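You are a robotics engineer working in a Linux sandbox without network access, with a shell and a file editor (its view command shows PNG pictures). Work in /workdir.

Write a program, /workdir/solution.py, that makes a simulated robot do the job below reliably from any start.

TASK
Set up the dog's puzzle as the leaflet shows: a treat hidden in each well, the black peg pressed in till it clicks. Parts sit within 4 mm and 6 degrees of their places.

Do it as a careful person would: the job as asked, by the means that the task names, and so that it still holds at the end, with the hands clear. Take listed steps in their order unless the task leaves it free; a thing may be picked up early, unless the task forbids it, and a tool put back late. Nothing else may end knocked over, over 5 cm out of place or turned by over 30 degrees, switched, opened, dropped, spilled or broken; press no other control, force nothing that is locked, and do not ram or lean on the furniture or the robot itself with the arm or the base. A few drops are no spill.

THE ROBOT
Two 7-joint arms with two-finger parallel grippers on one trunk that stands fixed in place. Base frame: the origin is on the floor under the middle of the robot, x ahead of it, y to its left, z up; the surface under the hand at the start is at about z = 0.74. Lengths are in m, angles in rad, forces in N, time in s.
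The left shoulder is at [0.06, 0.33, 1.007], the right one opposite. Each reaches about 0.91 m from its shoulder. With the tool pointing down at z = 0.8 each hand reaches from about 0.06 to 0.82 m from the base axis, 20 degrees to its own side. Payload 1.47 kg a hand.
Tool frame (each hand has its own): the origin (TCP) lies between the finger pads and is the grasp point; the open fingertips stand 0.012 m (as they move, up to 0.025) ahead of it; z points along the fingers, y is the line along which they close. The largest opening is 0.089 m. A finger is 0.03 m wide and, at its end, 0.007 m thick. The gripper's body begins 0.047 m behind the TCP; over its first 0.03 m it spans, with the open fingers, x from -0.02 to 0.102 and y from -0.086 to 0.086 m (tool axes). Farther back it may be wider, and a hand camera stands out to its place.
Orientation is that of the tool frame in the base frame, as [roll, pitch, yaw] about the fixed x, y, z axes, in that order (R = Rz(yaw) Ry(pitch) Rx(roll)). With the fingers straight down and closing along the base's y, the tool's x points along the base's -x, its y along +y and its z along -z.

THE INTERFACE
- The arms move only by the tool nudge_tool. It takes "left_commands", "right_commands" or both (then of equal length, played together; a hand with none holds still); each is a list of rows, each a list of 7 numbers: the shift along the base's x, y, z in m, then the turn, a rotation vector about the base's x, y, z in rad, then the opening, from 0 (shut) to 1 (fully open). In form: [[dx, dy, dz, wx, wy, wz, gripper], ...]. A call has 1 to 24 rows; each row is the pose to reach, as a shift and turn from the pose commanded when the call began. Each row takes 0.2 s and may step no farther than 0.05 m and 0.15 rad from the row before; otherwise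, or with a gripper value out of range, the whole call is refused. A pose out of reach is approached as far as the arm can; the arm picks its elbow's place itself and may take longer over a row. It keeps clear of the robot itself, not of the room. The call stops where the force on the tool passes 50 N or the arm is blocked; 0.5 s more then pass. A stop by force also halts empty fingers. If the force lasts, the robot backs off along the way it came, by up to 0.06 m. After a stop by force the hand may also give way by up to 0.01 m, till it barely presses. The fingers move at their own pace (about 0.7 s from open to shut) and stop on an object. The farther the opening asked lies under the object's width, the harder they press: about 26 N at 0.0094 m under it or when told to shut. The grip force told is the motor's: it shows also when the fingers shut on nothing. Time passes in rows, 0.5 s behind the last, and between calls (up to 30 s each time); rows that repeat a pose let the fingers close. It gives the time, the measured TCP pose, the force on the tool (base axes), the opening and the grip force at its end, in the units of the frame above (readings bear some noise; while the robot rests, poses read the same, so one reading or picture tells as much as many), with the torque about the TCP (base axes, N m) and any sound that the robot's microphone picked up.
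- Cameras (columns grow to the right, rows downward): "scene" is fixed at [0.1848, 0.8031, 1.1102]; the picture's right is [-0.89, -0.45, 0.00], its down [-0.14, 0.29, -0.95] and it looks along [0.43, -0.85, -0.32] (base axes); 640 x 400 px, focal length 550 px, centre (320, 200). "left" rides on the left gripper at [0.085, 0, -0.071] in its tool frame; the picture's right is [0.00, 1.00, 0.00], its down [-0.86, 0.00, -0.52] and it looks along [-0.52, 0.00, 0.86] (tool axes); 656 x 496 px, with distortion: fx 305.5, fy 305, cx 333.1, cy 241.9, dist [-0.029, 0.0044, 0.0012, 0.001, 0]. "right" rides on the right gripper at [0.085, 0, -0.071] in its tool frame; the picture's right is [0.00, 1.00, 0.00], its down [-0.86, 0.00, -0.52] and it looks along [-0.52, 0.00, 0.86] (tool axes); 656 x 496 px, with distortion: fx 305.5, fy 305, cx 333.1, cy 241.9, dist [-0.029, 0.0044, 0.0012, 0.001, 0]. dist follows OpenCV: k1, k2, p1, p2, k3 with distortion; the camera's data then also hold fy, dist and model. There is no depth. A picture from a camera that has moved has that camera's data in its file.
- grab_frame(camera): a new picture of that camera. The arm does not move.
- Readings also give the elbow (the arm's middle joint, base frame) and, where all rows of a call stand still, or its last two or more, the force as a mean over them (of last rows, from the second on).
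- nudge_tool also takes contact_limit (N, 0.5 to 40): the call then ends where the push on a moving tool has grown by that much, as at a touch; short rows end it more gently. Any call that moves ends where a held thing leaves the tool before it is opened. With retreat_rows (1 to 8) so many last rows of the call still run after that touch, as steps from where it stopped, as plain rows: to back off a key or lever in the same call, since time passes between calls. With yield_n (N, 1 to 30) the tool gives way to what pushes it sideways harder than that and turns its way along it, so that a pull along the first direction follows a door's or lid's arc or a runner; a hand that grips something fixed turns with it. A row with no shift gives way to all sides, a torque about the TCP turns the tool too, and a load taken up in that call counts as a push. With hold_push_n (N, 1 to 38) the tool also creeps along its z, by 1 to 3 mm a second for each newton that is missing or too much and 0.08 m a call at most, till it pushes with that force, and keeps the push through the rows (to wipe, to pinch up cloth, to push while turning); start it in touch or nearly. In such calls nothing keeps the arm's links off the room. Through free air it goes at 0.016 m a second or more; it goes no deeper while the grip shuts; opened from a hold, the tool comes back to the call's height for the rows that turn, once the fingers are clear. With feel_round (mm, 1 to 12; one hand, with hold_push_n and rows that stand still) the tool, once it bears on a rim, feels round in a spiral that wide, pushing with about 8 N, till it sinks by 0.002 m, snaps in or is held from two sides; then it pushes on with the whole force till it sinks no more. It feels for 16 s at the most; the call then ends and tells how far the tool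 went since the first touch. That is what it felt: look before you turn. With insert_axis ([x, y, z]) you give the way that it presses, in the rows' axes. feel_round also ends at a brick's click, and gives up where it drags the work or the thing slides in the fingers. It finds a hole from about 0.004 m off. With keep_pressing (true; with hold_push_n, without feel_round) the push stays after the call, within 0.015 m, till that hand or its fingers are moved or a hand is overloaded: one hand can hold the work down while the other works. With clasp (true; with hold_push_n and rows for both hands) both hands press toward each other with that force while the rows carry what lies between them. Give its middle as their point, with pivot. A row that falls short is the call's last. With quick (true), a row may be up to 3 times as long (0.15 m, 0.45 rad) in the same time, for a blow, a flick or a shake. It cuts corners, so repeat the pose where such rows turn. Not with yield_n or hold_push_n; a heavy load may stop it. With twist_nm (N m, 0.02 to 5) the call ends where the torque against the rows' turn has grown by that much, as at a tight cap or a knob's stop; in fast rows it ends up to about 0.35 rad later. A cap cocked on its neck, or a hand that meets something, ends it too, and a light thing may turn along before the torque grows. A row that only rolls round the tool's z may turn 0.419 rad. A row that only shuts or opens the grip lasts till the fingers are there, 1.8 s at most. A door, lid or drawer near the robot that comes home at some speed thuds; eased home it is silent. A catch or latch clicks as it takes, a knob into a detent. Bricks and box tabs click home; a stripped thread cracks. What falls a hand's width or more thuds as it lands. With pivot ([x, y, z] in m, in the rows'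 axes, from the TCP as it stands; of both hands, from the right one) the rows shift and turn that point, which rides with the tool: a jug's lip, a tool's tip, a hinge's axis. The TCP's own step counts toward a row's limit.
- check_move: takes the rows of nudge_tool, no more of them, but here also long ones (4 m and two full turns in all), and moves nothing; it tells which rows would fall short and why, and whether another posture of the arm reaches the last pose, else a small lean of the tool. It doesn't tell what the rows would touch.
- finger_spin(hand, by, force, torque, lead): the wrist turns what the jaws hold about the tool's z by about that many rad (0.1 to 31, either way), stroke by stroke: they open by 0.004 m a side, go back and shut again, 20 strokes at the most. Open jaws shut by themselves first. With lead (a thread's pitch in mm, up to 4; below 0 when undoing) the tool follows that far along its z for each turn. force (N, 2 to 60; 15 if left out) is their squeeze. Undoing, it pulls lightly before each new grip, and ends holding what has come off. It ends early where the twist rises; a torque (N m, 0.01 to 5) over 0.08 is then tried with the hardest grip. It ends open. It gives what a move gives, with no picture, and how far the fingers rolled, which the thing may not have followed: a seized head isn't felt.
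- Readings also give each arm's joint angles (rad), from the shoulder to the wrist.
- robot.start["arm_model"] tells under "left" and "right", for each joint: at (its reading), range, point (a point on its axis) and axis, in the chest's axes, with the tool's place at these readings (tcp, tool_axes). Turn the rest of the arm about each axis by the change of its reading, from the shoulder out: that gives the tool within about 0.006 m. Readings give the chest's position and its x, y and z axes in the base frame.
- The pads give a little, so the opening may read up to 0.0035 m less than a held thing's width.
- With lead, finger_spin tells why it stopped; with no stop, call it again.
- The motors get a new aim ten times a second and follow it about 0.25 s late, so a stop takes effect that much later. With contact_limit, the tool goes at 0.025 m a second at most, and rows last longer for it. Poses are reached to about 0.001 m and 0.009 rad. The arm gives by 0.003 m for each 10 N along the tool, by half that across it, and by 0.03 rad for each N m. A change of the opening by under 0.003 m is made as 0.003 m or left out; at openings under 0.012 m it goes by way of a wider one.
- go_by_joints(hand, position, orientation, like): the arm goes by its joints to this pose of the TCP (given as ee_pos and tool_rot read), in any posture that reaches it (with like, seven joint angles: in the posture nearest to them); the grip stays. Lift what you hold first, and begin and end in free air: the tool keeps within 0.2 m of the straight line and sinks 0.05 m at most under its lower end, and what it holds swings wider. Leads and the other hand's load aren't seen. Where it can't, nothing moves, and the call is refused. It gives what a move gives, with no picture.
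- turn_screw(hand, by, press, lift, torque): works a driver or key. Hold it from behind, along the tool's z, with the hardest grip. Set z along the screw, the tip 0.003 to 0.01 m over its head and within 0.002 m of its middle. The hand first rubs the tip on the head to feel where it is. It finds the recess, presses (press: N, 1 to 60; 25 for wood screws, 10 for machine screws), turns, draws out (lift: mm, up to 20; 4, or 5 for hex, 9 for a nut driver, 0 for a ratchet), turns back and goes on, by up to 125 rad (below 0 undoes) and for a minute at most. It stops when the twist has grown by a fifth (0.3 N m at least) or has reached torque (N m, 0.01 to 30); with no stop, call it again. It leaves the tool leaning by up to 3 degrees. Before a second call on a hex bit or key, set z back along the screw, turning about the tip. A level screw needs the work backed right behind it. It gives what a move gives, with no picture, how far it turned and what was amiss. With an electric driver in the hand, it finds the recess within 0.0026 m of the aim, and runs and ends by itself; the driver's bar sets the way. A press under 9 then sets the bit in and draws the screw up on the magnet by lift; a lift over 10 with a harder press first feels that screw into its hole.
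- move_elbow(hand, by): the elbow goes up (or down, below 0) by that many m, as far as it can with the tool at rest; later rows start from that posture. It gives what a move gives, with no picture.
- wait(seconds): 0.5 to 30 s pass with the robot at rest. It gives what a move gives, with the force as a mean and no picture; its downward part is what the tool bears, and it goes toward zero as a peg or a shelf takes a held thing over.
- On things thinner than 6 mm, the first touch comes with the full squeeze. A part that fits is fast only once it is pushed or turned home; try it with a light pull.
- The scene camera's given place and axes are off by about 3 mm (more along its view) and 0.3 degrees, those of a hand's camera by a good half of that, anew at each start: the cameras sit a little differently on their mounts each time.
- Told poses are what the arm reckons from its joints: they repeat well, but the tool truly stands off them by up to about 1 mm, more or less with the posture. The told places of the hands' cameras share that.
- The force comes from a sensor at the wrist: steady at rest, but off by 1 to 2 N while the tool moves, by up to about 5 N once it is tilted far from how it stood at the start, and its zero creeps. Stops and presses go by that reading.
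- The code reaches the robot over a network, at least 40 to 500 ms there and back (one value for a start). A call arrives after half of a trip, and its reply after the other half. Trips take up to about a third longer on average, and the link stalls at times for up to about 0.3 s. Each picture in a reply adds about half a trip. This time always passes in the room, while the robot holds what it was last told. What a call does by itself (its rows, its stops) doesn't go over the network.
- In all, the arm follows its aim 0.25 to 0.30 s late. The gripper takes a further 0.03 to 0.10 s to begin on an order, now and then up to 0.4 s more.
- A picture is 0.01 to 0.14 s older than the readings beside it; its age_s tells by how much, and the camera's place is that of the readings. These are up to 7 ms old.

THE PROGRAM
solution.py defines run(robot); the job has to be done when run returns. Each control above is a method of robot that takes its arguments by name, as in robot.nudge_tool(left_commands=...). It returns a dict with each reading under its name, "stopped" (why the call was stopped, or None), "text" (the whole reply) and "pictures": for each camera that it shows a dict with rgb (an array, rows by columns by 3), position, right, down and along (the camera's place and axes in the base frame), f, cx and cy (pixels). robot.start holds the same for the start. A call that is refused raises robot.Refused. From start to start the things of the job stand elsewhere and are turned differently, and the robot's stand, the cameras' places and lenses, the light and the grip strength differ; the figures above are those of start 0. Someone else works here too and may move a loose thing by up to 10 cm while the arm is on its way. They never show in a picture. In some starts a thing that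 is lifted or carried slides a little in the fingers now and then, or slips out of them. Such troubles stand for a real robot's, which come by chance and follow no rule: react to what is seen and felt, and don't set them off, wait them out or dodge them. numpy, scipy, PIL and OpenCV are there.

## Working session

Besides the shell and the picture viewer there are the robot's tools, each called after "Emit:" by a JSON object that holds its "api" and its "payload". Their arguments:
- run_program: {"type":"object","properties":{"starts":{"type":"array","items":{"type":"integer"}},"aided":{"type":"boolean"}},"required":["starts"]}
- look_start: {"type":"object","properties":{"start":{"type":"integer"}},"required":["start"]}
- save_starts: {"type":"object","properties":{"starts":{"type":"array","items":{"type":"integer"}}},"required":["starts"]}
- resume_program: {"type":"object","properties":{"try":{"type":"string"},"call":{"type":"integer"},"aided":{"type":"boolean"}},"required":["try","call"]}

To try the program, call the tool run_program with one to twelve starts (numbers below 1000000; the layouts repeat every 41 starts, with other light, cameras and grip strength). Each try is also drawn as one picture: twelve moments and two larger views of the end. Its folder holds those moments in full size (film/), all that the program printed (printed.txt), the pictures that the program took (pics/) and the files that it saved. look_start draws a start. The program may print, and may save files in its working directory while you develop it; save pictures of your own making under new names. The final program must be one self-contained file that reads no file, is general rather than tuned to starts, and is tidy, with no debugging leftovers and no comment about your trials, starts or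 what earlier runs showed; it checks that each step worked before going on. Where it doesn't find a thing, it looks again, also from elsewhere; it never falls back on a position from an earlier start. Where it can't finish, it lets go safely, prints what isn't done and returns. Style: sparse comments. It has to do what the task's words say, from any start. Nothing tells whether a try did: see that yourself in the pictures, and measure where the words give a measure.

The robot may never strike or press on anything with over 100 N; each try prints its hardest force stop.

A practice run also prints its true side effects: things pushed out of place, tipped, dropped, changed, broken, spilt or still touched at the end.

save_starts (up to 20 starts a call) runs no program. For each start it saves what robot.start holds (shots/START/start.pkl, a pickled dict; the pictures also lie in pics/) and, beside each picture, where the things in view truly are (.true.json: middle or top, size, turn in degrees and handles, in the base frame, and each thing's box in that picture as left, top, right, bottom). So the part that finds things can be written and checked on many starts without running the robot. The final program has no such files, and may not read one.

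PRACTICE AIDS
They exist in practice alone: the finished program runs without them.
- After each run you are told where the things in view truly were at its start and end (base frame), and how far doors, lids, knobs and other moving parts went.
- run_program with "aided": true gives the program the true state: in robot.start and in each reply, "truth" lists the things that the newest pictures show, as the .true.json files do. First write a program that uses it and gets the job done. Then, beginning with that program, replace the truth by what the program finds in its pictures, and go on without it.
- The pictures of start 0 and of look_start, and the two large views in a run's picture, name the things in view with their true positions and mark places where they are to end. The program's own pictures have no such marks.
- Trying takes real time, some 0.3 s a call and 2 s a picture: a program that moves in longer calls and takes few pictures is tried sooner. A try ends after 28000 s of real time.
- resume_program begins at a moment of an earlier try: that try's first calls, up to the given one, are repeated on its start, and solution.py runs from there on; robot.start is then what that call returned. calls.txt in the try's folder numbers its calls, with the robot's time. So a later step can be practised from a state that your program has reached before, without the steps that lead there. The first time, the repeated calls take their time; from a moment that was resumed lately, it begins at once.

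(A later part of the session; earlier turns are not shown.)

```bash
cd /workdir; cat src/g_motion.py
```

```text
# ---------------------------------------------------------------- getting about

class Mover(Scene):
    def __init__(self, robot):
        super().__init__()
        self.robot = robot
        self.left, self.right = self.arms = Arm(robot, "left"), Arm(robot, "right")
        self.left.other, self.right.other = self.right, self.left
        self.random, self.setbacks = np.random.default_rng(0), 0

    def by_nearness(self, point):
        return sorted(self.arms, key=lambda arm: norm(point - arm.shoulder))

    def route(self, arm, ends, height, heights, opening, q=None, start=None, then=None):
        """Rehearses crossings to the ends and the paths that follow them; returns costs, paths and joints."""
        direct = cruise(arm.pose if start is None else start, ends, height)
        q = np.broadcast_to(arm.q if q is None else q, (len(direct), 7))
        paths = np.concatenate([direct, ease_tilt(direct, 0.85)])
        whole = paths if then is None else np.concatenate([paths, np.concatenate([then, then])], 1)
        cost, q = arm.rehearse(np.concatenate([q, q]), whole, heights, opening)
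        best = cost.reshape(2, -1).argmin(0) * len(direct) + np.arange(len(direct))
        # After a setback, other ways than the cheapest get their turn.
        variety = 0.4 * min(max(self.setbacks - 1, 0), 3) * self.random.random(len(best))
        return cost[best] + variety, paths[best], q[best]

    def go(self, arm, ends, extra=0.0):
        """Takes the empty hand to the cheapest of the ends."""
        cost, paths, _ = self.route(arm, arm.unwound(ends), TABLE_Z + 0.12, self.heights(), arm.width)
        if not np.isfinite(cost).any():
            raise Trouble("the %s hand found no way" % arm.side)
        arm.move(paths[(cost + extra).argmin()], 0.04)
        arm.straighten()

    def park(self, arm):
        aside = np.array([0.36, 0.46 * np.sign(arm.shoulder[1]), 1.0])
        if norm(arm.pose[:3] - aside) > 0.01:
            self.go(arm, [(*aside, yaw, 0, 0) for yaw in np.linspace(-1.5, 1.5, 7)])
            arm.parked_q = arm.q

    def view_of(self, arm, point, distance, turn=None, slant=0.0):
        """A picture of the point, about so far slanted from above and so turned from the arm's outward direction."""
        self.park(arm.other)
        outward = heading(np.array(point) - arm.shoulder)
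        turns = np.linspace(-2, 2, 9) if turn is None else turn + np.array([0, -0.3, 0.3])
        ends = np.array([(0, 0, 0, outward + by, tilt, 0) for by in turns for tilt in (-0.25, 0, 0.2, 0.4, 0.6, 0.8)])
        angle = CAMERA_PITCH - 0.13
        ends[:, :3] = point - tool_axes(ends) @ (CAMERA + distance * np.array([-np.sin(angle), 0, np.cos(angle)]))
        arm.width = arm.widest
        self.go(arm, ends, 3 * abs(ends[:, 4] + slant - angle) + 0.2 * abs(ends[:, 3] - outward - (turn or 0)))
        return self.look(arm)

    def approaches(self, arm, thing, heights, shift=None):
        """Grasps, with the cost, path and joints of getting over each and of lifting or shifting from there."""
        poses = arm.unwound(grasps(thing, heights))
        if not len(poses):
            return poses, np.zeros(0), None, None
        overs = raised(poses, 0.05)
        ends = poses if shift is None else poses + np.r_[shift, 0, 0, 0]
        then = np.concatenate([line(overs, poses, 4), line(poses, ends, 1 if shift is None else 8),
                               line(ends, raised(ends, 0.05), 1)], 1)
        cost, paths, joints = self.route(arm, overs, TABLE_Z + 0.11, heights, GRIPS[thing.kind][2] * MM, then=then)
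        return poses, cost + 1.5 * abs(poses[:, 4]), paths, joints

    def deliveries(self, arm, thing, places, starts, joints, helds, heights):
        """Ways from the starts to the places, as (cost, start's index, place, path), cheapest first."""
        ways = [(i, place, end) for i, held in enumerate(helds) for place in places
                for end in arm.unwound(place.tools(thing, held)) if abs(end[4]) < 1.0]
        if not ways:
            return []
        index, owners, ends = zip(*ways)
        index, ends = np.array(index), np.array(ends)
        height = np.array([TABLE_Z + CARRY - lowest(thing, helds[i], line(starts[i], end, 4)[0]).min()
                           for i, _, end in ways])
        cost, paths, _ = self.route(arm, ends, height, heights, (GRIPS[thing.kind][1] + 6) * MM,
                                    joints[index], starts[index])
        cost += 1.5 * abs(ends[:, 4]) + [place.cost for place in owners]
        if thing.kind == "peg":
            cost += 3 * (ends[:, 4] > 0.6)      # from above, the head hides the shaft
        return [(cost[k], index[k], owners[k], paths[k]) for k in np.argsort(cost) if np.isfinite(cost[k])]

    def plan(self, thing, places, arms=None):
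        """The best way to bring the thing to one of the places: cost, arm, path to the thing and grasp."""
        heights, best = self.heights(thing), (np.inf, None, None, None)
        for arm in arms or self.by_nearness(thing.centre):
            if best[0] < 3:
                break
            poses, cost, paths, joints = self.approaches(arm, thing, heights)
            order = np.argsort(cost)[:np.isfinite(cost).sum()]
            for first in range(0, len(order), 12):
                some = order[first:first + 12]
                if cost[some[0]] + 0.8 > best[0]:
                    break
                helds = [inverse(tool_frame(pose)) @ thing.T for pose in poses[some]]
                for more, k, _, _ in self.deliveries(arm, thing, places, paths[some, -1], joints[some], helds, heights):
                    if more + cost[some[k]] < best[0]:
                        best = (more + cost[some[k]], arm, paths[some[k]], poses[some[k]])
        return best

    def free_spots(self, thing, arm):
        """Clear places on the table, handiest for the arm first."""
        heights, ring = self.heights(thing), lathe((0, 0), (25, 0), (50, 0), (70, 0), sides=16)
        spots = np.array([(x, y, TABLE_Z) for x in np.arange(0.3, 0.8, 0.03) for y in np.arange(-0.54, 0.5, 0.03)])
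        clear = heights.gap(spots[:, None] + ring, True) > -0.001
        for point in self.dish:
            clear &= norm(spots[:, :2] - point[:2]) > 0.11
        spots = spots[clear]
        handy = norm(spots[:, :2] - arm.shoulder[:2] * (1, 0.8) - (0.47, 0))
        chosen = []
        for spot_at in spots[np.argsort(handy)]:
            if all(norm(spot_at - other) > 0.1 for other in chosen):
                chosen.append(spot_at)
        return chosen[:3]

    def stages(self, thing, place):
        """Places on the table from which the thing can be brought to its place, at the cost of that."""
        was, stages = thing.T, []
        around = np.arange(12) * PI / 6
        for arm in self.by_nearness(thing.centre):
            for spot_at in self.free_spots(thing, arm):
                for turn in [leaning(yaw, PEG_LEAN) for yaw in around] if thing.kind == "peg" else [np.eye(4)]:
                    thing.T = frame(spot_at) @ resting(thing, turn)
                    stages.append(Place(thing.T, cost=self.plan(thing, [place], [arm])[0]))
                    if thing.kind in ("lid", "slider") and lean(was) > 1:
                        # Let go at a slant, it falls back on its foot.
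                        stages += [Place(thing.T @ leaning(yaw, 0.75), cost=stages[-1].cost) for yaw in around]
                thing.T = was
                if thing.kind == "peg" and min(stage.cost for stage in stages) < 5:
                    return [stage for stage in stages if np.isfinite(stage.cost)]
        return [stage for stage in stages if np.isfinite(stage.cost)]
```

```bash
cd /workdir; cat src/h_job.py
```

```text
# ---------------------------------------------------------------- looking round

LOOKOUTS = [(0.45, 0.22), (0.78, 0.22), (0.78, -0.3), (0.45, -0.35), (0.55, -0.05), (0.4, 0.42), (0.6, -0.52)]


class Seeker(Mover):
    def __init__(self, robot):
        super().__init__(robot)
        self.filled = set()
        self.views = [arm.look(robot.start) for arm in self.arms]
        self.leaflet.T = spot_leaflet(self.views)
        self.board.T = max(map(spot_board, self.views), key=lambda pair: pair[0])[1]

    def lookouts(self, first=()):
        for point, distance in [*first, *(((x, y, TABLE_Z), 0.36) for x, y in LOOKOUTS)]:
            try:
                yield self.view_of(self.by_nearness(np.array(point))[0], point, distance)
            except Trouble:
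                continue

    def handiest(self, point):
        """The arm that is at work near the point, or else the nearer one."""
        busy = [arm for arm in self.arms if norm(point - arm.pose[:3]) < 0.2 and self.setbacks < 2]
        return (busy + self.by_nearness(point))[0]

    def survey(self):
        views = list(self.views)
        for arm in self.arms:
            self.park(arm)
        self.find_board()
        for arm in (self.right, self.left):
            self.calibrate(arm)
        for view, arm in zip(views, self.arms):
            view.remount(arm.mount)
            self.note(view)
        for view in self.lookouts():
            views.append(view)
            self.note(view)
            sure = all(thing.score > SURE[thing.kind] + 0.1 for thing in self.parts + [self.block])
            if sure and len(self.treats) >= len(WELLS):
                break
        T = spot_leaflet(views)
        if T is not None:
            self.leaflet.T = fit(self.leaflet, T, views, (0.02, 0.02, 0, 0, 0, 0.05))[0]
        self.dish = [treat.centre for treat in self.treats]

    def find_board(self):
        if not any(map(self.seek_board, self.lookouts([] if self.board.T is None else [(self.board.centre, 0.33)]))):
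            raise Trouble("the board was not found")

    def calibrate(self, arm):
        views = [self.view_of(arm, self.board.centre, 0.24, turn, slant)
                 for turn, slant in ((-1.5, 0), (0, 0.6), (0, 0), (1.5, 0))]
        mount, match = calibrate(self.board, views)
        if match < 0.55:
            raise Trouble("the board could not be measured")
        arm.mount = mount
        self.check_board(views[2])

    def locate(self, thing):
        """Finds a thing that has been moved or has fallen, however it lies."""
        first = [] if thing.T is None else [(np.r_[thing.centre[:2], TABLE_Z + 0.02], d) for d in (0.24, 0.36)]
        self.riding.pop(thing, None)
        thing.T = None
        for view in self.lookouts(first):
            others = self.solids(self.board) + self.lookalikes(thing)
            poses = [T for _, T in spot(thing, view, others, Heights([self.board]))[:3]]
            if thing.kind == "lid" and self.lid_shows(view, thing):
                poses.insert(0, self.board.T @ LID_HOMES[thing.colour])
            if any(self.examine(thing, T) for T in poses):
                return
        raise Trouble("the %s was not found" % thing.name)

    def examine(self, thing, T):
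        """Measures a thing in any pose from two sides; tells whether it is there."""
        middle = apply(T, thing.middle)
        arm = self.handiest(middle)
        views = [self.view_of(arm, middle, 0.2, turn, 0.65) for turn in (-1.3, 1.3)]
        return self.measure(thing, T, views)

    def check_well(self, colour):
        point = self.point(WELLS[colour], FLOOR)
        view = self.view_of(self.handiest(point), point, 0.17)
        self.check_board(view)
        if self.holds_treat(view, colour):
            self.filled.add(colour)
        return colour in self.filled

    def unaccounted(self):
        return len(self.treats) + len(self.filled) < len(WELLS)

    def empty_wells(self, p, within):
        away = {c: norm(self.point(at, FLOOR)[:2] - p[:2]) for c, at in WELLS.items() if c not in self.filled}
        return [colour for colour in sorted(away, key=away.get) if away[colour] < within]

    def count_treats(self):
        """Looks for the treats that are not accounted for: in the wells, on the board and on the table."""
        lost = [treat for treat in self.treats if treat.missing]
        for treat in lost:
            self.treats.remove(treat)
            self.riding.pop(treat, None)
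        for treat in lost:
            for colour in self.empty_wells(treat.centre, 0.15):
                if self.unaccounted():
                    self.check_well(colour)
        if not self.unaccounted():
            return
        spots = [np.r_[treat.centre[:2], TABLE_Z + 0.03] for treat in lost]
        spots += [self.point((x, 20), FLOOR) for x in (-75, 75)]
        for view in self.lookouts([(point, 0.24) for point in spots]):
            self.note(view)
            if self.unaccounted() and view.T[2, 3] < TABLE_Z + 0.3:
                self.note_strays(view)
            if not self.unaccounted():
                return
        for colour in self.empty_wells(self.board.centre, 0.2):
            self.check_well(colour)
        for treat in lost:
            if self.unaccounted():      # let go right over a well and seen nowhere else
                self.filled.update(self.empty_wells(treat.centre, 0.012))


# ---------------------------------------------------------------- taking and setting down

# How far over its place, in mm, a thing is just clear of the board.
CLEAR = {"treat": 9, "slider": 13, "lid": 11, "peg": 19}


def holds(arm, thing):
    return arm.opening > max(arm.width + 0.0018, (GRIPS[thing.kind][1] - 7) * MM)


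class Handler(Seeker):
    def take(self, arm, thing, path, grasp):
        """Closes the fingers on the thing."""
        _, width, opening, _ = np.array(GRIPS[thing.kind]) * MM
        self.park(arm.other)
        arm.width = opening
        arm.move(path, 0.04)
        view = self.look(arm)
        if not self.sight(thing, view):
            raise Trouble("the %s is not where it was" % thing.name)
        self.note(view, thing)
        poses = grasps(thing, self.heights(thing), grasp[3])
        poses[:, 3] = grasp[3] + wrap(poses[:, 3] - grasp[3])
        change = norm((poses - grasp) / (0.02, 0.02, 0.02, 0.5, 0.12, 1))
        if not len(poses) or change.min() > 1:
            raise Trouble("the %s has shifted" % thing.name)
        grasp = poses[change.argmin()]
        arm.move([raised(grasp, 0.045), raised(grasp, 0.022)], 0.015)
        arm.follow([grasp], 0.004, contact_limit=4)
        thing.missing = True
        if norm(arm.pose[:3] - grasp[:3]) > 0.003:
            raise Trouble("the fingers did not get down to the %s" % thing.name)
        arm.grip(GENTLE if thing.kind == "treat" else 0)
        if not holds(arm, thing) or arm.opening > width + (0.008 if thing.kind == "treat" else 0.0025):
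            raise Trouble("the fingers did not close on the %s" % thing.name)
        held = inverse(arm.tool) @ thing.T
        if thing.kind == "treat":
            held = held @ frame(w=UP * wrap(np.arctan2(-held[1, 0], held[1, 1]), PI / 2))
        arm.load, arm.held, thing.missing = thing, frame((0, -grip_point(thing, held)[1], 0)) @ held, False
        self.riding.pop(thing, None)

    def carry(self, arm, path, step=0.03, **options):
        """Moves with a load; tells whether the tool got to the end."""
        arrived = arm.follow(path, step, **options)
        thing = arm.load
        thing.T = arm.tool @ arm.held
        if not arrived:
            arm.grip(arm.width)
        if not holds(arm, thing):
            arm.load, thing.missing = None, True
            raise Trouble("the %s slipped out of the fingers" % thing.name)
        return arrived

    def release(self, arm):
        thing, arm.load = arm.load, None
        self.record(thing, arm.tool @ arm.held)
        arm.grip(arm.opening + 0.007)
        arm.rise(0.06)

    def hover(self, arm, places):
        """Carries the load over the handiest of the places and measures both; returns the place and the tool's goal."""
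        thing = arm.load
        for _ in range(2):
            ways = self.deliveries(arm, thing, places, arm.pose[None], arm.q[None], [arm.held], self.heights(thing))
            if not ways:
                raise Trouble("there is no way to bring the %s" % thing.name)
            _, _, place, path = ways[0]
            if not self.carry(arm, [*path[:20], raised(path[-1], (CLEAR[thing.kind] + 22) * MM)]):
                raise Trouble("the %s hand was held up" % arm.side)
            view = self.look(arm)
            self.sight_load(arm, view)
            if not place.board or self.track_board(view):
                return place, place.tools(thing, arm.held, path[-1][3])
            self.carry(arm, [raised(arm.pose, 0.16)])
            if not self.seek_board(self.look(arm)):
                break
        raise Trouble("the board is not where it was")

    def set_down(self, arm, places):
        thing = arm.load
        place, goal = self.hover(arm, places)
        clear = CLEAR[thing.kind] * MM if place.board else 0.008
        for attempt in range(3):
            self.carry(arm, [raised(goal, arm.pose[2] - goal[2]), raised(goal, clear)], 0.01)
            self.carry(arm, [raised(goal, 0 if place.board else -0.001)], 0.002, contact_limit=4)
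            tight = thing.kind in ("peg", "lid") or (thing.kind == "slider" and attempt)
            if place.board and tight and arm.pose[2] - goal[2] > 0.003:
                arm.push(8, 3, feel_round=4)
                self.carry(arm, [arm.pose])
            if arm.pose[2] - goal[2] < (0.007 if thing.kind == "peg" or not place.board else 0.003):
                return self.release(arm)
            self.carry(arm, [raised(arm.pose, goal[2] + clear + 0.02 - arm.pose[2])], 0.005)
            view = self.look(arm)
            self.sight_load(arm, view)
            if place.board:
                self.check_board(view)
            goal = place.tools(thing, arm.held, goal[3])
        raise Trouble("the %s would not go down" % thing.name)

    def bring(self, thing, place):
        """Brings a thing to a place, by way of the table where one grasp won't do; returns the arm."""
        for _ in range(3):
            if thing.T is None or thing.missing:
                self.locate(thing)
            places = [place]
            cost, arm, path, grasp = self.plan(thing, places)
            if cost > 6:
                stages = self.stages(thing, place)
                staged = self.plan(thing, stages) if stages and min(s.cost for s in stages) < cost - 1 else (np.inf,)
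                if np.isfinite(staged[0]):
                    places, (cost, arm, path, grasp) = stages, staged
            if arm is None:
                break
            self.take(arm, thing, path, grasp)
            if not self.carry(arm, [raised(arm.pose, 0.03)], 0.005, contact_limit=8):
                self.release(arm)
                break
            if thing.kind == "peg":
                self.sight_load(arm, self.look(arm))
            self.set_down(arm, places)
            if places[0] is place:
                return arm
            thing.missing = lean(thing.T) > 0.1 and thing.kind != "peg"
        thing.missing = True
        raise Trouble("there is no way to bring the %s" % thing.name)

    def back_off(self):
        """Sets down what is held and lifts the hands clear."""
        for arm in self.arms:
            thing = arm.load
            if thing:
                turns = [leaning(k * PI / 4, PEG_LEAN) for k in range(8)] if thing.kind == "peg" else [np.eye(4)]
                try:
                    self.set_down(arm, [Place(frame(at) @ T) for at in self.free_spots(thing, arm) for T in turns])
                except Trouble:
                    if arm.load:
                        arm.follow([raised(arm.pose, TABLE_Z - arm.pose[2])], 0.003, contact_limit=4)
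                        self.release(arm)
                thing.missing = True
            if arm.pose[2] < TABLE_Z + 0.11:
                if arm.width < arm.opening - 0.003:
                    arm.grip(arm.opening + 0.008)
                arm.rise(TABLE_Z + 0.12 - arm.pose[2])


# ---------------------------------------------------------------- the leaflet's steps

class Job(Handler):
    def __init__(self, robot):
        super().__init__(robot)
        self.locked, self.covered = False, set()

    def fill(self, wells):
        """Drops a treat into one of the wells, the farthest first so that none is carried over a full one."""
        self.count_treats()
        empty = [colour for colour in wells if colour not in self.filled]
        if not empty:
            return
        if not self.treats:
            raise Trouble("there is no treat left")
        treat = min(self.treats, key=lambda treat: (treat not in self.riding, norm(treat.centre - self.board.centre)))
        if treat not in self.riding and all(norm(treat.centre - p) > 0.006 for p in self.dish):
            treat.missing = not self.examine(treat, treat.T)
            if treat.missing:
                raise Trouble("a treat is not where it was")
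        colour = max(empty, key=lambda colour: norm(self.point(WELLS[colour], FLOOR) - treat.centre))
        self.bring(treat, Place(TREAT_DROPS[colour], self.board, PI / 2))
        treat.missing = True
        if not self.check_well(colour):
            raise Trouble("no treat shows in the %s well" % colour)
        self.treats.remove(treat)
        self.riding.pop(treat)

    def in_channel(self, slider):
        x, y, z = self.riding[slider][:3, 3] / MM
        square = lean(slider.T) < 0.1 and abs(wrap(heading(self.riding[slider][:3, 0]), PI)) < 0.2
        return abs(y - CHANNEL_Y) < 6 and z < FLOOR + 6 and (square or x < 65)

    def slide(self, slider):
        home = SLIDER_HOMES[slider.colour]
        for _ in range(5):
            if slider.T is None or slider.missing:
                self.locate(slider)
            if slider not in self.riding or not self.in_channel(slider):
                self.bring(slider, Place(on_board(BAY, FLOOR), self.board, PI))
            elif abs(self.offset(slider, home)[0]) > 0.002:
                self.shift(slider, home)
            else:
                return
        raise Trouble("the %s is not in its place" % slider.name)

    def shift(self, slider, home):
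        """Moves a slider along the channel by its knob."""
        heights, way = self.heights(slider), -self.offset(slider, home)[0] * self.board.T[:3, 0]
        for arm in sorted(self.arms, key=lambda arm: arm is not self.handiest(slider.centre)):
            poses, cost, paths, _ = self.approaches(arm, slider, heights, way)
            if np.isfinite(cost).any():
                break
        else:
            raise Trouble("there is no way to shift the %s" % slider.name)
        self.take(arm, slider, paths[cost.argmin()], poses[cost.argmin()])
        slider.T = arm.tool @ arm.held
        way = np.r_[self.board.T[:2, :2] @ -self.offset(slider, home)[:2], 0.0005, 0, 0, 0]
        for part in line(arm.pose, arm.pose + way, 3)[0]:
            if not self.carry(arm, [part], 0.005, contact_limit=6):
                break
        self.release(arm)
        view = self.view_of(arm, slider.centre, 0.16)
        self.check_board(view)
        if not self.sight(slider, view):
            raise Trouble("the %s does not show in the channel" % slider.name)

    def peg_in_hole(self):
        """Looks straight down for the peg's round head over the hole."""
        point = self.point(PEG_HOLE, PEG_LOOSE + PEG_LENGTH)
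        view = self.view_of(self.handiest(point), point, 0.15)
        self.check_board(view)
        loose = self.board.T @ on_board(PEG_HOLE, PEG_LOOSE)
        score, T = best_fit(self.peg, [loose], [view], LEVEL, (10, 6, 4, 3), self.in_front(self.peg, view, loose))
        if score < 0.55 or norm(T[:2, 3] - loose[:2, 3]) > 0.004:
            return False
        self.record(self.peg, loose)
        return True

    def lock(self):
        near = self.peg.T is not None and norm(self.peg.centre[:2] - self.point(PEG_HOLE, 0)[:2]) < 0.04
        if not (near and self.peg_in_hole()):
            self.peg.missing |= near
            self.bring(self.peg, Place(on_board(PEG_HOLE, PEG_LOOSE + 1), self.board))
            if not self.peg_in_hole():
                raise Trouble("the peg is not in its hole")
        self.press(self.handiest(self.peg.centre))

    def press(self, arm):
        """Presses the peg home with the shut fingers."""
        ends = np.array([(0, 0, 0, yaw, tilt, 0) for yaw in np.arange(12) * PI / 6 for tilt in TILTS[:5]])
        tip = np.c_[-0.013 * (ends[:, 4] > 0), 0 * ends[:, 4], 0 * ends[:, 4] + fingertip(0)]
        top = self.point(PEG_HOLE, PEG_LOOSE + PEG_LENGTH)
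        ends[:, :3] = top + 0.018 * UP - (tool_axes(ends) @ tip[..., None])[..., 0]
        arm.width = 0
        self.go(arm, ends, 6 * ends[:, 4])
        arm.follow([raised(arm.pose, -0.031)], 0.003, contact_limit=3)

        def standing():
            """How far the peg, felt by the fingers, stands above its home."""
            return apply(arm.tool, finger_points(0)[0])[:, 2].min() - top[2] + (PEG_LOOSE - PEG_HOME) * MM

        if standing() > (FLOOR - PEG_HOME - 3) * MM:
            self.peg.T = None
            raise Trouble("the peg stands beside its hole")
        heard = False
        for force in (14, 26, 34, 38):
            if standing() > 0.003:
                heard |= arm.push(force, 8, yield_n=2)
        if standing() > 0.003:
            arm.follow([raised(arm.pose, -0.014)], 0.001, yield_n=2)
        left = standing()
        arm.rise(0.06)
        if not (abs(left) < 0.0025 or (heard and abs(left) < 0.004)):
            raise Trouble("the peg did not click in")
        self.record(self.peg, self.board.T @ on_board(PEG_HOLE, PEG_HOME))
        self.locked = True

    def cover(self, lid):
        view = self.look(self.bring(lid, Place(LID_HOMES[lid.colour], self.board)))
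        self.check_board(view)
        self.record(lid, self.board.T @ LID_HOMES[lid.colour])
        if not self.lid_shows(view, lid):
            lid.missing = True
            raise Trouble("the %s does not sit in its ring" % lid.name)
        self.covered.add(lid)

    def inspect(self):
        """Looks the board over once more and marks the parts that are not in their places."""
        for x in (-70, 70):
            point = self.point((x, 0), FLOOR)
            view = self.view_of(self.handiest(point), point, 0.2)
            self.check_board(view)
            for part in [*self.sliders.values(), *self.lids.values()]:
                if (self.riding[part][0, 3] < -0.03) != (x < 0):
                    continue
                if part.kind == "slider":
                    self.sight(part, view)
                elif not self.lid_shows(view, part):
                    part.missing = True
                    self.covered.remove(part)

    def insist(self, step, *args):
        for self.setbacks in range(8):
            try:
                if self.board.missing:
                    self.find_board()
                return step(*args)
            except (Trouble, self.robot.Refused) as trouble:
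                print("Trying again:", trouble)
                self.back_off()
        raise Trouble("too many setbacks")

    def undone(self):
        """The steps still to do, in the leaflet's order."""
        steps = []
        if not self.filled >= set(CHANNEL_WELLS):
            steps.append(("treats in the channel", self.fill, CHANNEL_WELLS))
        for slider in self.sliders.values():
            home = SLIDER_HOMES[slider.colour]
            if slider.missing or slider not in self.riding or norm(self.offset(slider, home)[:2]) > 0.003:
                steps.append((slider.name, self.slide, slider))
        if not self.locked:
            steps.append(("peg", self.lock))
        if not self.filled >= set(ROUND_WELLS):
            steps.append(("treats in the ringed wells", self.fill, ROUND_WELLS))
        for lid in self.lids.values():
            if lid not in self.covered:
                steps.append((lid.name, self.cover, lid))
        return steps

    def work(self):
        self.insist(self.survey)
        for _ in range(24):
            if not self.undone():
                self.insist(self.inspect)
            if not self.undone():
                return
            self.insist(*self.undone()[0][1:])


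def run(robot):
    job = Job(robot)
    try:
        job.work()
    except (Trouble, robot.Refused) as trouble:
        print("Stopped:", trouble)
    for arm in job.arms:
        try:
            job.back_off()
            job.park(arm)
        except (Trouble, robot.Refused) as trouble:
            print("The %s hand stays where it is:" % arm.side, trouble)
    left = [step[0] for step in job.undone()]
    print("Not done: " + ", ".join(left) if left else "The puzzle is set up.")
```

```bash
cd /workdir; cat src/f_scene.py; cat src/z_dev.py; cat tools/sim.py
```

```text
# ---------------------------------------------------------------- what is where

SURE = {"treat": 0.4, "slider": 0.45, "lid": 0.5, "peg": 0.33, "block": 0.5}
# How far a thing may shift and turn in the fingers, along and about the tool's axes.
PLAY = {"slider": (0.003, 0.001, 0.003, 0.08, 0.04, 0.08), "lid": (0.003, 0.001, 0.003, 0.08, 0.04, 0.08),
        "peg": (0.001, 0.0007, 0.001, 0.05, 0.03, 0.05)}


def new_treat():
    return Thing("treat", "treat", "brown")


class Scene:
    def __init__(self):
        self.board = Thing("board", "board", "timber")
        self.leaflet = Thing("leaflet", "leaflet", "paper")
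        self.block = Thing("peg block", "block", "brown")
        self.peg = Thing("peg", "peg", "black")
        self.sliders = {c: Thing(c + " slider", "slider", c) for c in CHANNEL_WELLS}
        self.lids = {c: Thing(c + " lid", "lid", c) for c in ROUND_WELLS}
        self.parts = [*self.sliders.values(), *self.lids.values(), self.peg]
        self.treats, self.dish = [], []
        self.riding = {}        # what lies on the board, with its pose there

    def things(self, *but):
        every = [self.board, self.leaflet, self.block, *self.parts, *self.treats]
        return [thing for thing in every if thing.T is not None and thing not in but]

    def heights(self, *but):
        return Heights(self.things(*but))

    def solids(self, *but):
        return [piece for thing in self.things(*but) for piece in thing.solid()]

    def look(self, arm):
        view = arm.look()
        if self.board.T is not None:
            view.wood = view.mask(self.board.solid())
        return view

    def point(self, at, z):
        return apply(self.board.T, MM * np.array([*at, z]))

    def over_board(self, p):
        return (abs(apply(inverse(self.board.T), p)[:2]) < (0.15, 0.095)).all()

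    def lookalikes(self, thing):
        """A lid's ring on the board has the lid's colour."""
        if thing.kind != "lid":
            return []
        return [apply(self.board.T, piece) for piece in ring_pieces(ROUND_WELLS[thing.colour])]

    def in_front(self, thing, view, T):
        """Pieces of other things that may hide part of this one or be taken for it."""
        eye, middle = view.T[:3, 3], apply(T, thing.middle)
        pieces = [piece for piece in self.solids(thing, self.board, self.leaflet)
                  if norm(piece.mean(0) - eye) < norm(middle - eye)]
        if self.over_board(middle) and apply(T, thing.points)[:, 2].min() < TABLE_Z + (FLOOR + 4) * MM:
            pieces += [apply(self.board.T, rail) for rail in RAILS]
        return pieces + self.lookalikes(thing)

    def record(self, thing, T):
        thing.T, thing.missing = T, False
        self.riding.pop(thing, None)
        if self.over_board(thing.centre):
            self.riding[thing] = inverse(self.board.T) @ T

    def set_board(self, T):
        self.board.T = T
        for thing, pose in self.riding.items():
            thing.T = T @ pose

    def track_board(self, view):
        others = self.solids(self.board, self.leaflet)
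        spread = (0.004, 0.004, 0.0007, 0.001, 0.001, 0.02)
        T = fit(self.board, levelled(self.board.T), [view], spread, (10, 6, 3, 3), others)[0]
        moved = norm(T[:2, 3] - self.board.T[:2, 3]) > 0.002
        self.board.missing = support(self.board, T, view, others) < (0.42 if moved else 0.25)
        if not self.board.missing:
            self.set_board(T)
        return not self.board.missing

    def seek_board(self, view):
        score, T = spot_board(view)
        if score > 0.6:
            self.set_board(T)
        return score > 0.6 and self.track_board(view)

    def check_board(self, view):
        if not self.track_board(view):
            raise Trouble("the board is not where it was")

    def note(self, view, but=None):
        """Records the loose things that the picture shows on the table."""
        backdrop = self.solids(self.block, *self.parts, *self.treats)
        for thing in self.parts + [self.block]:
            if thing in self.riding or thing is but:
                continue
            for score, T in spot(thing, view, backdrop)[:1]:
                moved = thing.T is not None and 0.01 < norm(apply(T, thing.middle) - thing.centre) < 0.13
                if score > thing.score or (moved and score > SURE[thing.kind] + 0.15):
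                    thing.score, thing.T = score, T
        others = self.solids(*self.treats)
        for treat in [treat for treat in self.treats if treat is not but and treat not in self.riding]:
            if in_sight(treat, treat.T, view, view.hand | view.mask(others, 3)) == 1:
                if overlap(treat, treat.T, view) < 0.1:
                    self.treats.remove(treat)
        for score, T in spot(new_treat(), view, others):
            same = [treat for treat in self.treats if norm(treat.T[:2, 3] - T[:2, 3]) < 0.018]
            if not same and score > 0.5:
                same = [new_treat()]
                self.treats += same
            if same and score > same[0].score:
                same[0].score, same[0].T = score, T

    def note_strays(self, view):
        """Records a treat that lies on the board, where its colour doesn't tell it from the wood."""
        plane = self.board.T @ on_board((0, 0), FLOOR + 7 + TREAT_HEIGHT)
        scores, yaws, places = squares(view, plane, (150, 95))
        uv = view.project(apply(plane, places))
        hidden = view.mask(self.solids(self.board), 10) | cv2.dilate(view.hand.astype(np.uint8), np.ones((25, 25)))
        for at in WELLS.values():
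            hidden |= view.mask([apply(self.board.T, lathe((15, WELL_FLOOR), (15, FLOOR), at=at))])
        scores *= view.free(uv.reshape(-1, 2), hidden > 0).reshape(scores.shape)
        scores *= view.sample(cv2.blur(view.colour("brown"), (11, 11)), uv) > 0.4
        k = np.unravel_index(scores.argmax(), scores.shape)
        if scores[k] > 0.22:
            level = Heights([self.board, *self.riding]).under(view.on_plane(uv[k], plane[2, 3])[0])
            level = max(level, TABLE_Z + FLOOR * MM)
            top = view.on_plane(uv[k], level + TREAT_HEIGHT * MM)[0]
            self.treats.append(new_treat())
            self.record(self.treats[-1], frame((*top[:2], level), UP * (heading(plane[:3, 0]) + yaws[k])))

    def holds_treat(self, view, colour):
        plane = self.board.T @ on_board(WELLS[colour], WELL_FLOOR + TREAT_HEIGHT)
        scores, _, places = squares(view, plane, (7, 7))
        return scores[norm(places) < 0.0072].max() > 0.3

    def lid_shows(self, view, lid):
        """Whether the lid's colour fills its place and nothing but its ring around that."""
        solid, at = lid.solid(self.board.T @ LID_HOMES[lid.colour]), ROUND_WELLS[lid.colour]
        shown = ~(view.hand | view.mask(self.solids(lid, self.board, self.leaflet), 3))
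        inside = view.mask(solid) & shown
        ring, around = (apply(self.board.T, lathe((r, FLOOR), at=at)) for r in (34, 50))
        beside = view.mask([around]) & ~view.mask(solid + [ring], 4) & shown
        colour = view.colour(lid.colour)
        return colour[inside].sum() - 3 * colour[beside].sum() > 0.6 * inside.sum() > 100

    def sight(self, thing, view, spread=FLAT):
        """Measures a thing that should show in the picture; tells whether it does."""
        if thing.kind == "treat" and thing in self.riding:
            top = frame(UP * TREAT_HEIGHT * MM)
            scores, yaws, places = squares(view, thing.T @ top, (8, 8))
            k = np.unravel_index(scores.argmax(), scores.shape)
            seen, T = scores[k] > 0.15, thing.T @ frame(places[k], UP * yaws[k])
        else:
            about = frame(thing.centre)
            turn = 0 if thing in self.riding else {"slider": PI / 2, "peg": PI, "treat": PI / 4}.get(thing.kind, 0)
            starts = [about @ frame(w=UP * by) @ inverse(about) @ thing.T for by in {0, turn}]
            others = self.in_front(thing, view, thing.T)
            score, T = best_fit(thing, starts, [view], spread, (12, 8, 5, 3, 3), others)
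            seen = score > SURE[thing.kind]
        if seen:
            self.record(thing, T)
        thing.missing = not seen
        return seen

    def measure(self, thing, T, views):
        """Measures a thing that lies near a pose, however it is turned; tells whether it is there."""
        middle = apply(T, thing.middle)
        others = [piece for view in views for piece in self.in_front(thing, view, T)]
        below = frame((*middle[:2], Heights([self.board]).under(middle)))
        starts, reaches = [below @ S for S in resting_poses(thing, True)], (16, 12, 8, 5, 3, 3)
        ground = TABLE_Z + (FLOOR - 7) * MM * self.over_board(middle)
        score, level = best_fit(thing, starts, views, LEVEL, reaches, others, ground)
        better, askew = best_fit(thing, [T, level] + starts, views, LOOSE, reaches, others, ground)
        on_bare_table = apply(askew, thing.points)[:, 2].min() < TABLE_Z + 0.002 and score > 0.6
        score, T = (better, askew) if better > score + (0.25 if on_bare_table else 0.08) else (score, level)
        if score > SURE[thing.kind]:
            self.record(thing, T)
            thing.score = 1.0
        return score > SURE[thing.kind]

    def sight_load(self, arm, view):
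        """Measures how the held thing sits in the fingers."""
        thing = arm.load
        if thing.kind not in PLAY:
            return
        about = view.tool @ frame(grip_point(thing, arm.held))
        fits = [fit(thing, about @ frame(w=(0, pitch, 0)) @ inverse(about) @ view.tool @ arm.held, [view],
                    PLAY[thing.kind], (14, 10, 6, 4, 3, 2), self.lookalikes(thing), about) for pitch in (0, -0.2, 0.2)]
        T, share, _ = fits[np.argmax([share - handicap for (_, share, _), handicap in zip(fits, (0, 0.1, 0.1))])]
        if share > (0.4 if thing.kind == "peg" else 0.55):
            arm.held = inverse(view.tool) @ T
        thing.T = arm.tool @ arm.held

    def offset(self, thing, home):
        """A thing's shift from a pose on the board, in the board's axes."""
        return (inverse(self.board.T @ home) @ thing.T)[:3, 3]


# ======== dev tail
import time as _time, sys as _sys, pickle as _pickle
np.set_printoptions(precision=2, suppress=True, linewidth=220)
_looks = []
_log = open('log.txt', 'w')
import builtins as _b
def _p(*a): _b.print(*a, file=_log, flush=True)
def print(*a): _p(*a); _b.print('#%d' % _spy.n, *a)
_DROP = None
class _Spy:
    def __init__(s, r):
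        s.r, s.start, s.Refused, s.n, s.truth, s.t, s.k = r, r.start, r.Refused, 0, r.start.get('truth'), 0, 0
        s.drops, s.rng = 0, np.random.default_rng(int(r.start['pictures']['scene']['rgb'].sum()))
    def __getattr__(s, name):
        def call(**k):
            f = _sys._getframe(1); chain = []
            while f and len(chain) < 2:
                n = f.f_code.co_name
                if not n.startswith(('<', '_')) and n not in ('nudge', 'follow', 'move', 'look', 'carry', 'go', 'lookouts', 'push'): chain.append(n)
                f = f.f_back
            s.n += 1; chain = '<'.join(chain)
            key = [a for a in k if a.endswith('commands')]
            arm = key and _job and getattr(_job, key[0].split('_')[0])
            if _DROP and arm and arm.load and chain.startswith('hover<set_down') and len(k[key[0]]) > 5 and _spy.drops < _DROP[1] and s.rng.random() < _DROP[0].get(arm.load.kind, 0):
                rows = k[key[0]]; cut = int(len(rows) * s.rng.uniform(*_DROP[2])); rows = [list(r) for r in rows[:cut + 2]]; s.drops += 1
                for r in rows[cut:]: r[6] = (arm.opening + 0.02) / arm.widest
                s.r.nudge_tool(**{key[0]: rows}); s.r.nudge_tool(**{key[0]: [[0, 0, 0, 0, 0, 0, rows[-1][6]]] * 2}); s.n += 2
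                o = s.r.nudge_tool(**{key[0]: [[0] * 7] * 2}); o['stopped'] = 'DEV DROP ' + arm.load.name
            else: o = getattr(s.r, name)(**k)
            if o.get('truth'): s.truth = o['truth']
            side = k.get('hand') or k.get('camera') or ('left' if 'left_commands' in k else 'right')
            opts = {a: b for a, b in k.items() if not a.endswith('commands') and a not in ('position', 'orientation', 'like')}
            if name == 'grab_frame': s.k += 1; s.chain = chain; _p('#%d LOOK %d %s %s' % (s.n, s.k, side, chain))
            else:
                extra = {a: b for a, b in o.items() if not a.startswith(('left', 'right', 'chest', 'stopped in')) and a not in ('text', 'pictures', 'time', 'truth') and b}
                if 'stopped' in extra: extra['stopped'] = extra['stopped'].split('; the commanded')[0]
                _p('#%d t%.0f %s %s' % (s.n, o['time'], side[0], chain), opts or '', np.array(o[side + '_ee_pos']) * 1000, 'F', o[side + '_force'], 'op %.1f/%.0f' % (o[side + '_opening'] * 1000, o[side + '_grip_force']), extra or '')
            return o
        return call
_NAMES = {'board': 'puzzle board', 'treat': 'dog treat', 'peg': 'locking peg'}
def _cmp(thing, T=None):
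    T = thing.T if T is None else T
    if T is None: return 'None'
    c = apply(T, thing.middle)
    out = '%s %s yaw %.1f lean %.1f' % (thing.name, c * 1000, np.degrees(heading(T[:3, 0])), np.degrees(lean(T)))
    ts = [t for t in (_spy.truth or []) if t['name'] == _NAMES.get(thing.name, thing.name)]
    if ts:
        t = min(ts, key=lambda t: norm(c - t['centre']))
        out += ' | err %s yaw %s tilt %s' % ((c - t['centre']) * 1000, t['yaw'], t['tilt'])
    return out
def _after(name, show):
    f = getattr(Job, name)
    def _g(self, *a, **k):
        global _job; _job = self
        try: r = f(self, *a, **k)
        except Trouble: _p('   ', name, 'FAILED', _last, _best); raise
        text = show(self, r, *a)
        if text: _p('   ', name, text)
        return r
    setattr(Job, name, _g)
_fit, _best_fit, _look, _last, _best, _job = fit, best_fit, Arm.look, '', '', None
def fit(thing, *a, **k):
    global _last
    r = _fit(thing, *a, **k); _last = '(%.2f %d)' % r[1:]; return r
def best_fit(*a, **k):
    global _best
    r = _best_fit(*a, **k); _best = '[%.2f]' % r[0]; return r
def _l(arm, reply=None):
    v = _look(arm, reply)
    if reply is None:
        _looks.append(dict(side=arm.side, tool=arm.tool, opening=arm.opening, mount=arm.mount, grey=arm.grey, truth=_spy.truth, chain=_spy.chain, n=_spy.n,
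                           things=[(t.name, t.T) for t in _job.things()] if _job else [], load=arm.load and arm.load.name, held=arm.held))
    return v
Arm.look = _l
_after('sight', lambda J, r, thing, *a: '%s %s %s' % (r, _best, _cmp(thing)))
_after('holds_treat', lambda J, r, v, c: '%s %s %s' % (r, c, _sq))
_after('note_strays', lambda J, r, v: '%s %s' % (_sq, [_cmp(t) for t in J.treats if t in J.riding]))
_after('count_treats', lambda J, r: '%s %d' % (sorted(J.filled), len(J.treats)))
_squares, _support, _sq, _sup = squares, support, '', ''
def squares(*a):
    global _sq
    r = _squares(*a); _sq = '<%.2f>' % r[0].max(); return r
def support(*a):
    global _sup
    r = _support(*a); _sup = '{%.2f}' % r; return r
_after('sight_load', lambda J, r, arm, view: '%s grip %s axis %s %s' % (_last, grip_point(arm.load, arm.held) * 1000, arm.held[:3, 2], _cmp(arm.load)))
_after('track_board', lambda J, r, *a: '%s %s %s' % (_last, _sup, _cmp(J.board)))
_after('examine', lambda J, r, thing, T: '%s %s %s' % (r, _best, _cmp(thing)))
_after('lid_shows', lambda J, r, v, lid: '%s %s' % (r, _cmp(lid)))
_after('peg_in_hole', lambda J, r: '%s %s %s' % (r, _best, _cmp(J.peg)))
_after('calibrate', lambda J, r, arm: str(arm.mount * 1000))
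_after('park', lambda J, r, arm: '')
_after('survey', lambda J, r: '\n      '.join(['%.2f ' % t.score + _cmp(t) for t in J.things()]))
_after('plan', lambda J, r, thing, places, arms=None: '' if arms else '%s %s cost %.2f %s' % (r[1] and r[1].side, thing.name, r[0], r[3]))
_after('stages', lambda J, r, *a: str(np.sort([s.cost for s in r])[:12]))
_run = run
def run(robot):
    global _spy
    _spy = _Spy(robot); t0 = _time.time()
    try: _run(_spy)
    finally:
        _pickle.dump(_looks, open('looks.pkl', 'wb'))
        print('real %.0f cpu %.0f' % (_time.time() - t0, _time.process_time()))
"""Kinematic dry run of the whole job with perfect perception."""
import os; os.environ['OMP_NUM_THREADS']=os.environ['OPENBLAS_NUM_THREADS']='1'
import vis
from vis import *
from plantest import world, truth
import pickle,time,io,contextlib
cv2.setNumThreads(1)
class Stub:
    def __init__(s,arm): s.T=arm.tool@NOM; s.tool=arm.tool; s.told=s.T
    def remount(s,m): pass
class Bot:
    Refused=RuntimeError
    def __init__(s,st): s.start=st; s.state={k:v for k,v in st.items() if k.startswith(('left','right'))}; s.n=0; s.bad=[]; s.t=0
    def put(s,a,q,T):
        s.state[a.side+'_joint angles']=q.tolist(); s.state[a.side+'_ee_pos']=T[:3,3].tolist(); s.state[a.side+'_tool_rot']=Rotation.from_matrix(T[:3,:3]).as_euler('xyz').tolist()
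    def nudge_tool(s,**k):
        side='left' if 'left_commands' in k else 'right'; a=getattr(s.job,side); q=a.q[None]; s.n+=1; stopped=None
        for r in k[side+'_commands']:
            T=frame(a.aim[:3,3]+r[:3]); T[:3,:3]=frame(w=r[3:6])[:3,:3]@a.aim[:3,:3]; s.t+=.2
            pose=np.r_[T[:3,3],heading(T[:3,1])+PI/2,np.arctan2(T[2,0],-T[2,2]),-np.arcsin(T[2,1])]
            q=a.solve(q,pose[None],3)
            if (q[0]<a.range[:,0]).any() or (q[0]>a.range[:,1]).any() or norm(a.kinematics(q)[0][0]-T[:3,3])>.004:
                s.bad.append((s.n,side,q[0].round(2))); q=np.clip(q,*a.range.T)
        s.put(a,q[0],T); w=r[6]*a.widest; s.t+=1
        was=s.state[side+'_opening']
        near=[t for t in s.job.things() if t.kind in GRIPS and norm(grip_point(t)-T[:3,3])<.03]
        if a.load: w=max(w,was)
        elif near and was>.025: w=max(w,GRIPS[near[0].kind][1]*MM)
        s.state[side+'_opening']=w
        return dict(s.state,stopped=stopped,heard='snap')
    def go_by_joints(s,hand,position,orientation,like):
        a=getattr(s.job,hand); T=frame(position); T[:3,:3]=Rotation.from_euler('xyz',orientation).as_matrix()
        pose=np.r_[T[:3,3],heading(T[:3,1])+PI/2,np.arctan2(T[2,0],-T[2,2]),-np.arcsin(T[2,1])]
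        s.put(a,a.solve(np.array(like)[None],pose[None],8)[0],T); s.t+=2; return dict(s.state,stopped=None)
def scatter(J,rng):
    J.board.T=frame((rng.uniform(.44,.63),rng.uniform(-.18,.03),.74),UP*rng.uniform(-PI,PI))
    J.leaflet.T=frame((rng.uniform(.83,.88),rng.uniform(-.1,0),.74))
    J.block.T=frame((.707,-.323,.74)); taken=[(J.block.T[:2,3],.036)]
    def free(p,r):
        b=abs(apply(inverse(J.board.T),np.r_[p,.74])[:2])-(.15,.095)
        return norm(np.maximum(b,0))>r+.02 and all(norm(p-c)>r+s+.015 for c,s in taken) and not (p[0]>J.leaflet.T[0,3]-r-.03 and abs(p[1]-J.leaflet.T[1,3])<.21+r+.02)
    def draw(lo,hi,r):
        while True:
            p=rng.uniform(lo,hi)
            if free(p,r): taken.append((p,r)); return p
    D=frame((*draw((.62,.15),(.74,.31),.08),.744),UP*rng.uniform(-2,-1.3))
    for t,(x,y) in zip(J.treats,[(x,y) for x in (-.045,0,.045) for y in (-.023,.023)]): t.T=D@frame((x,y,0),UP*rng.uniform(-.4,.4))
    for t in J.lids.values(): t.T=frame((*draw((.40,.05),(.93,.5),.028),.74))
    for t in J.sliders.values(): t.T=frame((*draw((.38,-.5),(.87,-.08),.038),.74),UP*rng.uniform(-PI,PI))
    J.peg.T=frame((*draw((.42,-.5),(.81,0),.03),.74))@resting(J.peg,leaning(rng.uniform(-PI,PI),PEG_LEAN))
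class Dry(Job):
    def look(s,arm): return Stub(arm)
    def track_board(s,v): return True
    seek_board=track_board
    def note(s,v,but=None): pass
    def sight(s,t,v,spread=None):
        s.record(t,t.T)
        if t not in s.asked and t not in s.riding and s.rng.random()<s.chance: s.asked.add(t); t.missing=True; return False
        return True
    def sight_load(s,a,v): pass
    def holds_treat(s,v,c): return any(norm(t.centre[:2]-s.point(WELLS[c],0)[:2])<.01 for t in s.treats)
    def lid_shows(s,v,l): return True
    def count_treats(s):
        for t in s.treats: t.missing=False
    def locate(s,t):
        s.true=t.T; Seeker.locate(s,t)
    def measure(s,t,T,views): s.record(t,T); return True
    def peg_in_hole(s):
        p=s.point(PEG_HOLE,PEG_LOOSE+PEG_LENGTH); s.view_of(s.handiest(p),p,.15); return norm(s.peg.centre[:2]-p[:2])<.01
    def plan(s,t,places,arms=None):
        r=Mover.plan(s,t,places,arms)
        if not arms: s.notes.append(t.kind[0]+('%s%.1f'%(r[1].side[0].upper(),r[0]) if r[1] else 'XX'))
        return r
def dry(seed,chance=0.3):
    s=seed%20; W=world(s); bot=Bot(W.robot.start); J=Dry(bot); bot.job=J; J.rng=np.random.default_rng(seed); J.asked=set(); J.chance=chance; J.notes=[]
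    for a,b in zip([J.board,J.leaflet,J.block,*J.parts],[W.board,W.leaflet,W.block,*W.parts]): a.T=b.T; a.score=1
    J.treats=W.treats
    if seed>=20 or any(t.T is None for t in J.parts) or len(J.treats)!=6:
        J.treats=[new_treat() for _ in range(6)]; scatter(J,J.rng)
    J.views=[Stub(a) for a in J.arms]
    vis.calibrate=lambda b,v:(np.zeros(6),1); vis.spot_leaflet=lambda v:None; vis.spot=lambda t,*a:[(1,J.true)]
    return J
def play(seed):
    import importlib; keep=vis.spot,vis.spot_leaflet
    t0=time.process_time(); J=dry(seed); out=io.StringIO(); bot=J.robot
    follow=Arm.follow
    def soft(a,path,step=.03,**o):
        if o.get('contact_limit')==3: path=[raised(a.pose,-.028)]
        return follow(a,path,step,**o)
    Arm.follow=soft; vis.Job_=vis.Job; vis.Job=lambda r:J
    try:
        with contextlib.redirect_stdout(out): vis.run(bot)
    finally: Arm.follow=follow; vis.Job=vis.Job_; vis.spot,vis.spot_leaflet=keep
    lines=[l for l in out.getvalue().splitlines() if 'not where it was' not in l and 'is set up' not in l]
    return '%d %s n%d cpu%.0f %s %s'%(seed,' '.join(J.notes),bot.n,time.process_time()-t0,bot.bad[:2] or '',lines[:3]+lines[-1:] if len(lines)>4 else lines or '')
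Dry.__mro__
if __name__=='__main__':
    from multiprocessing import Pool
    seeds=eval(sys.argv[1])
    for o in Pool(2).imap(play,seeds): print(o,flush=True)
```

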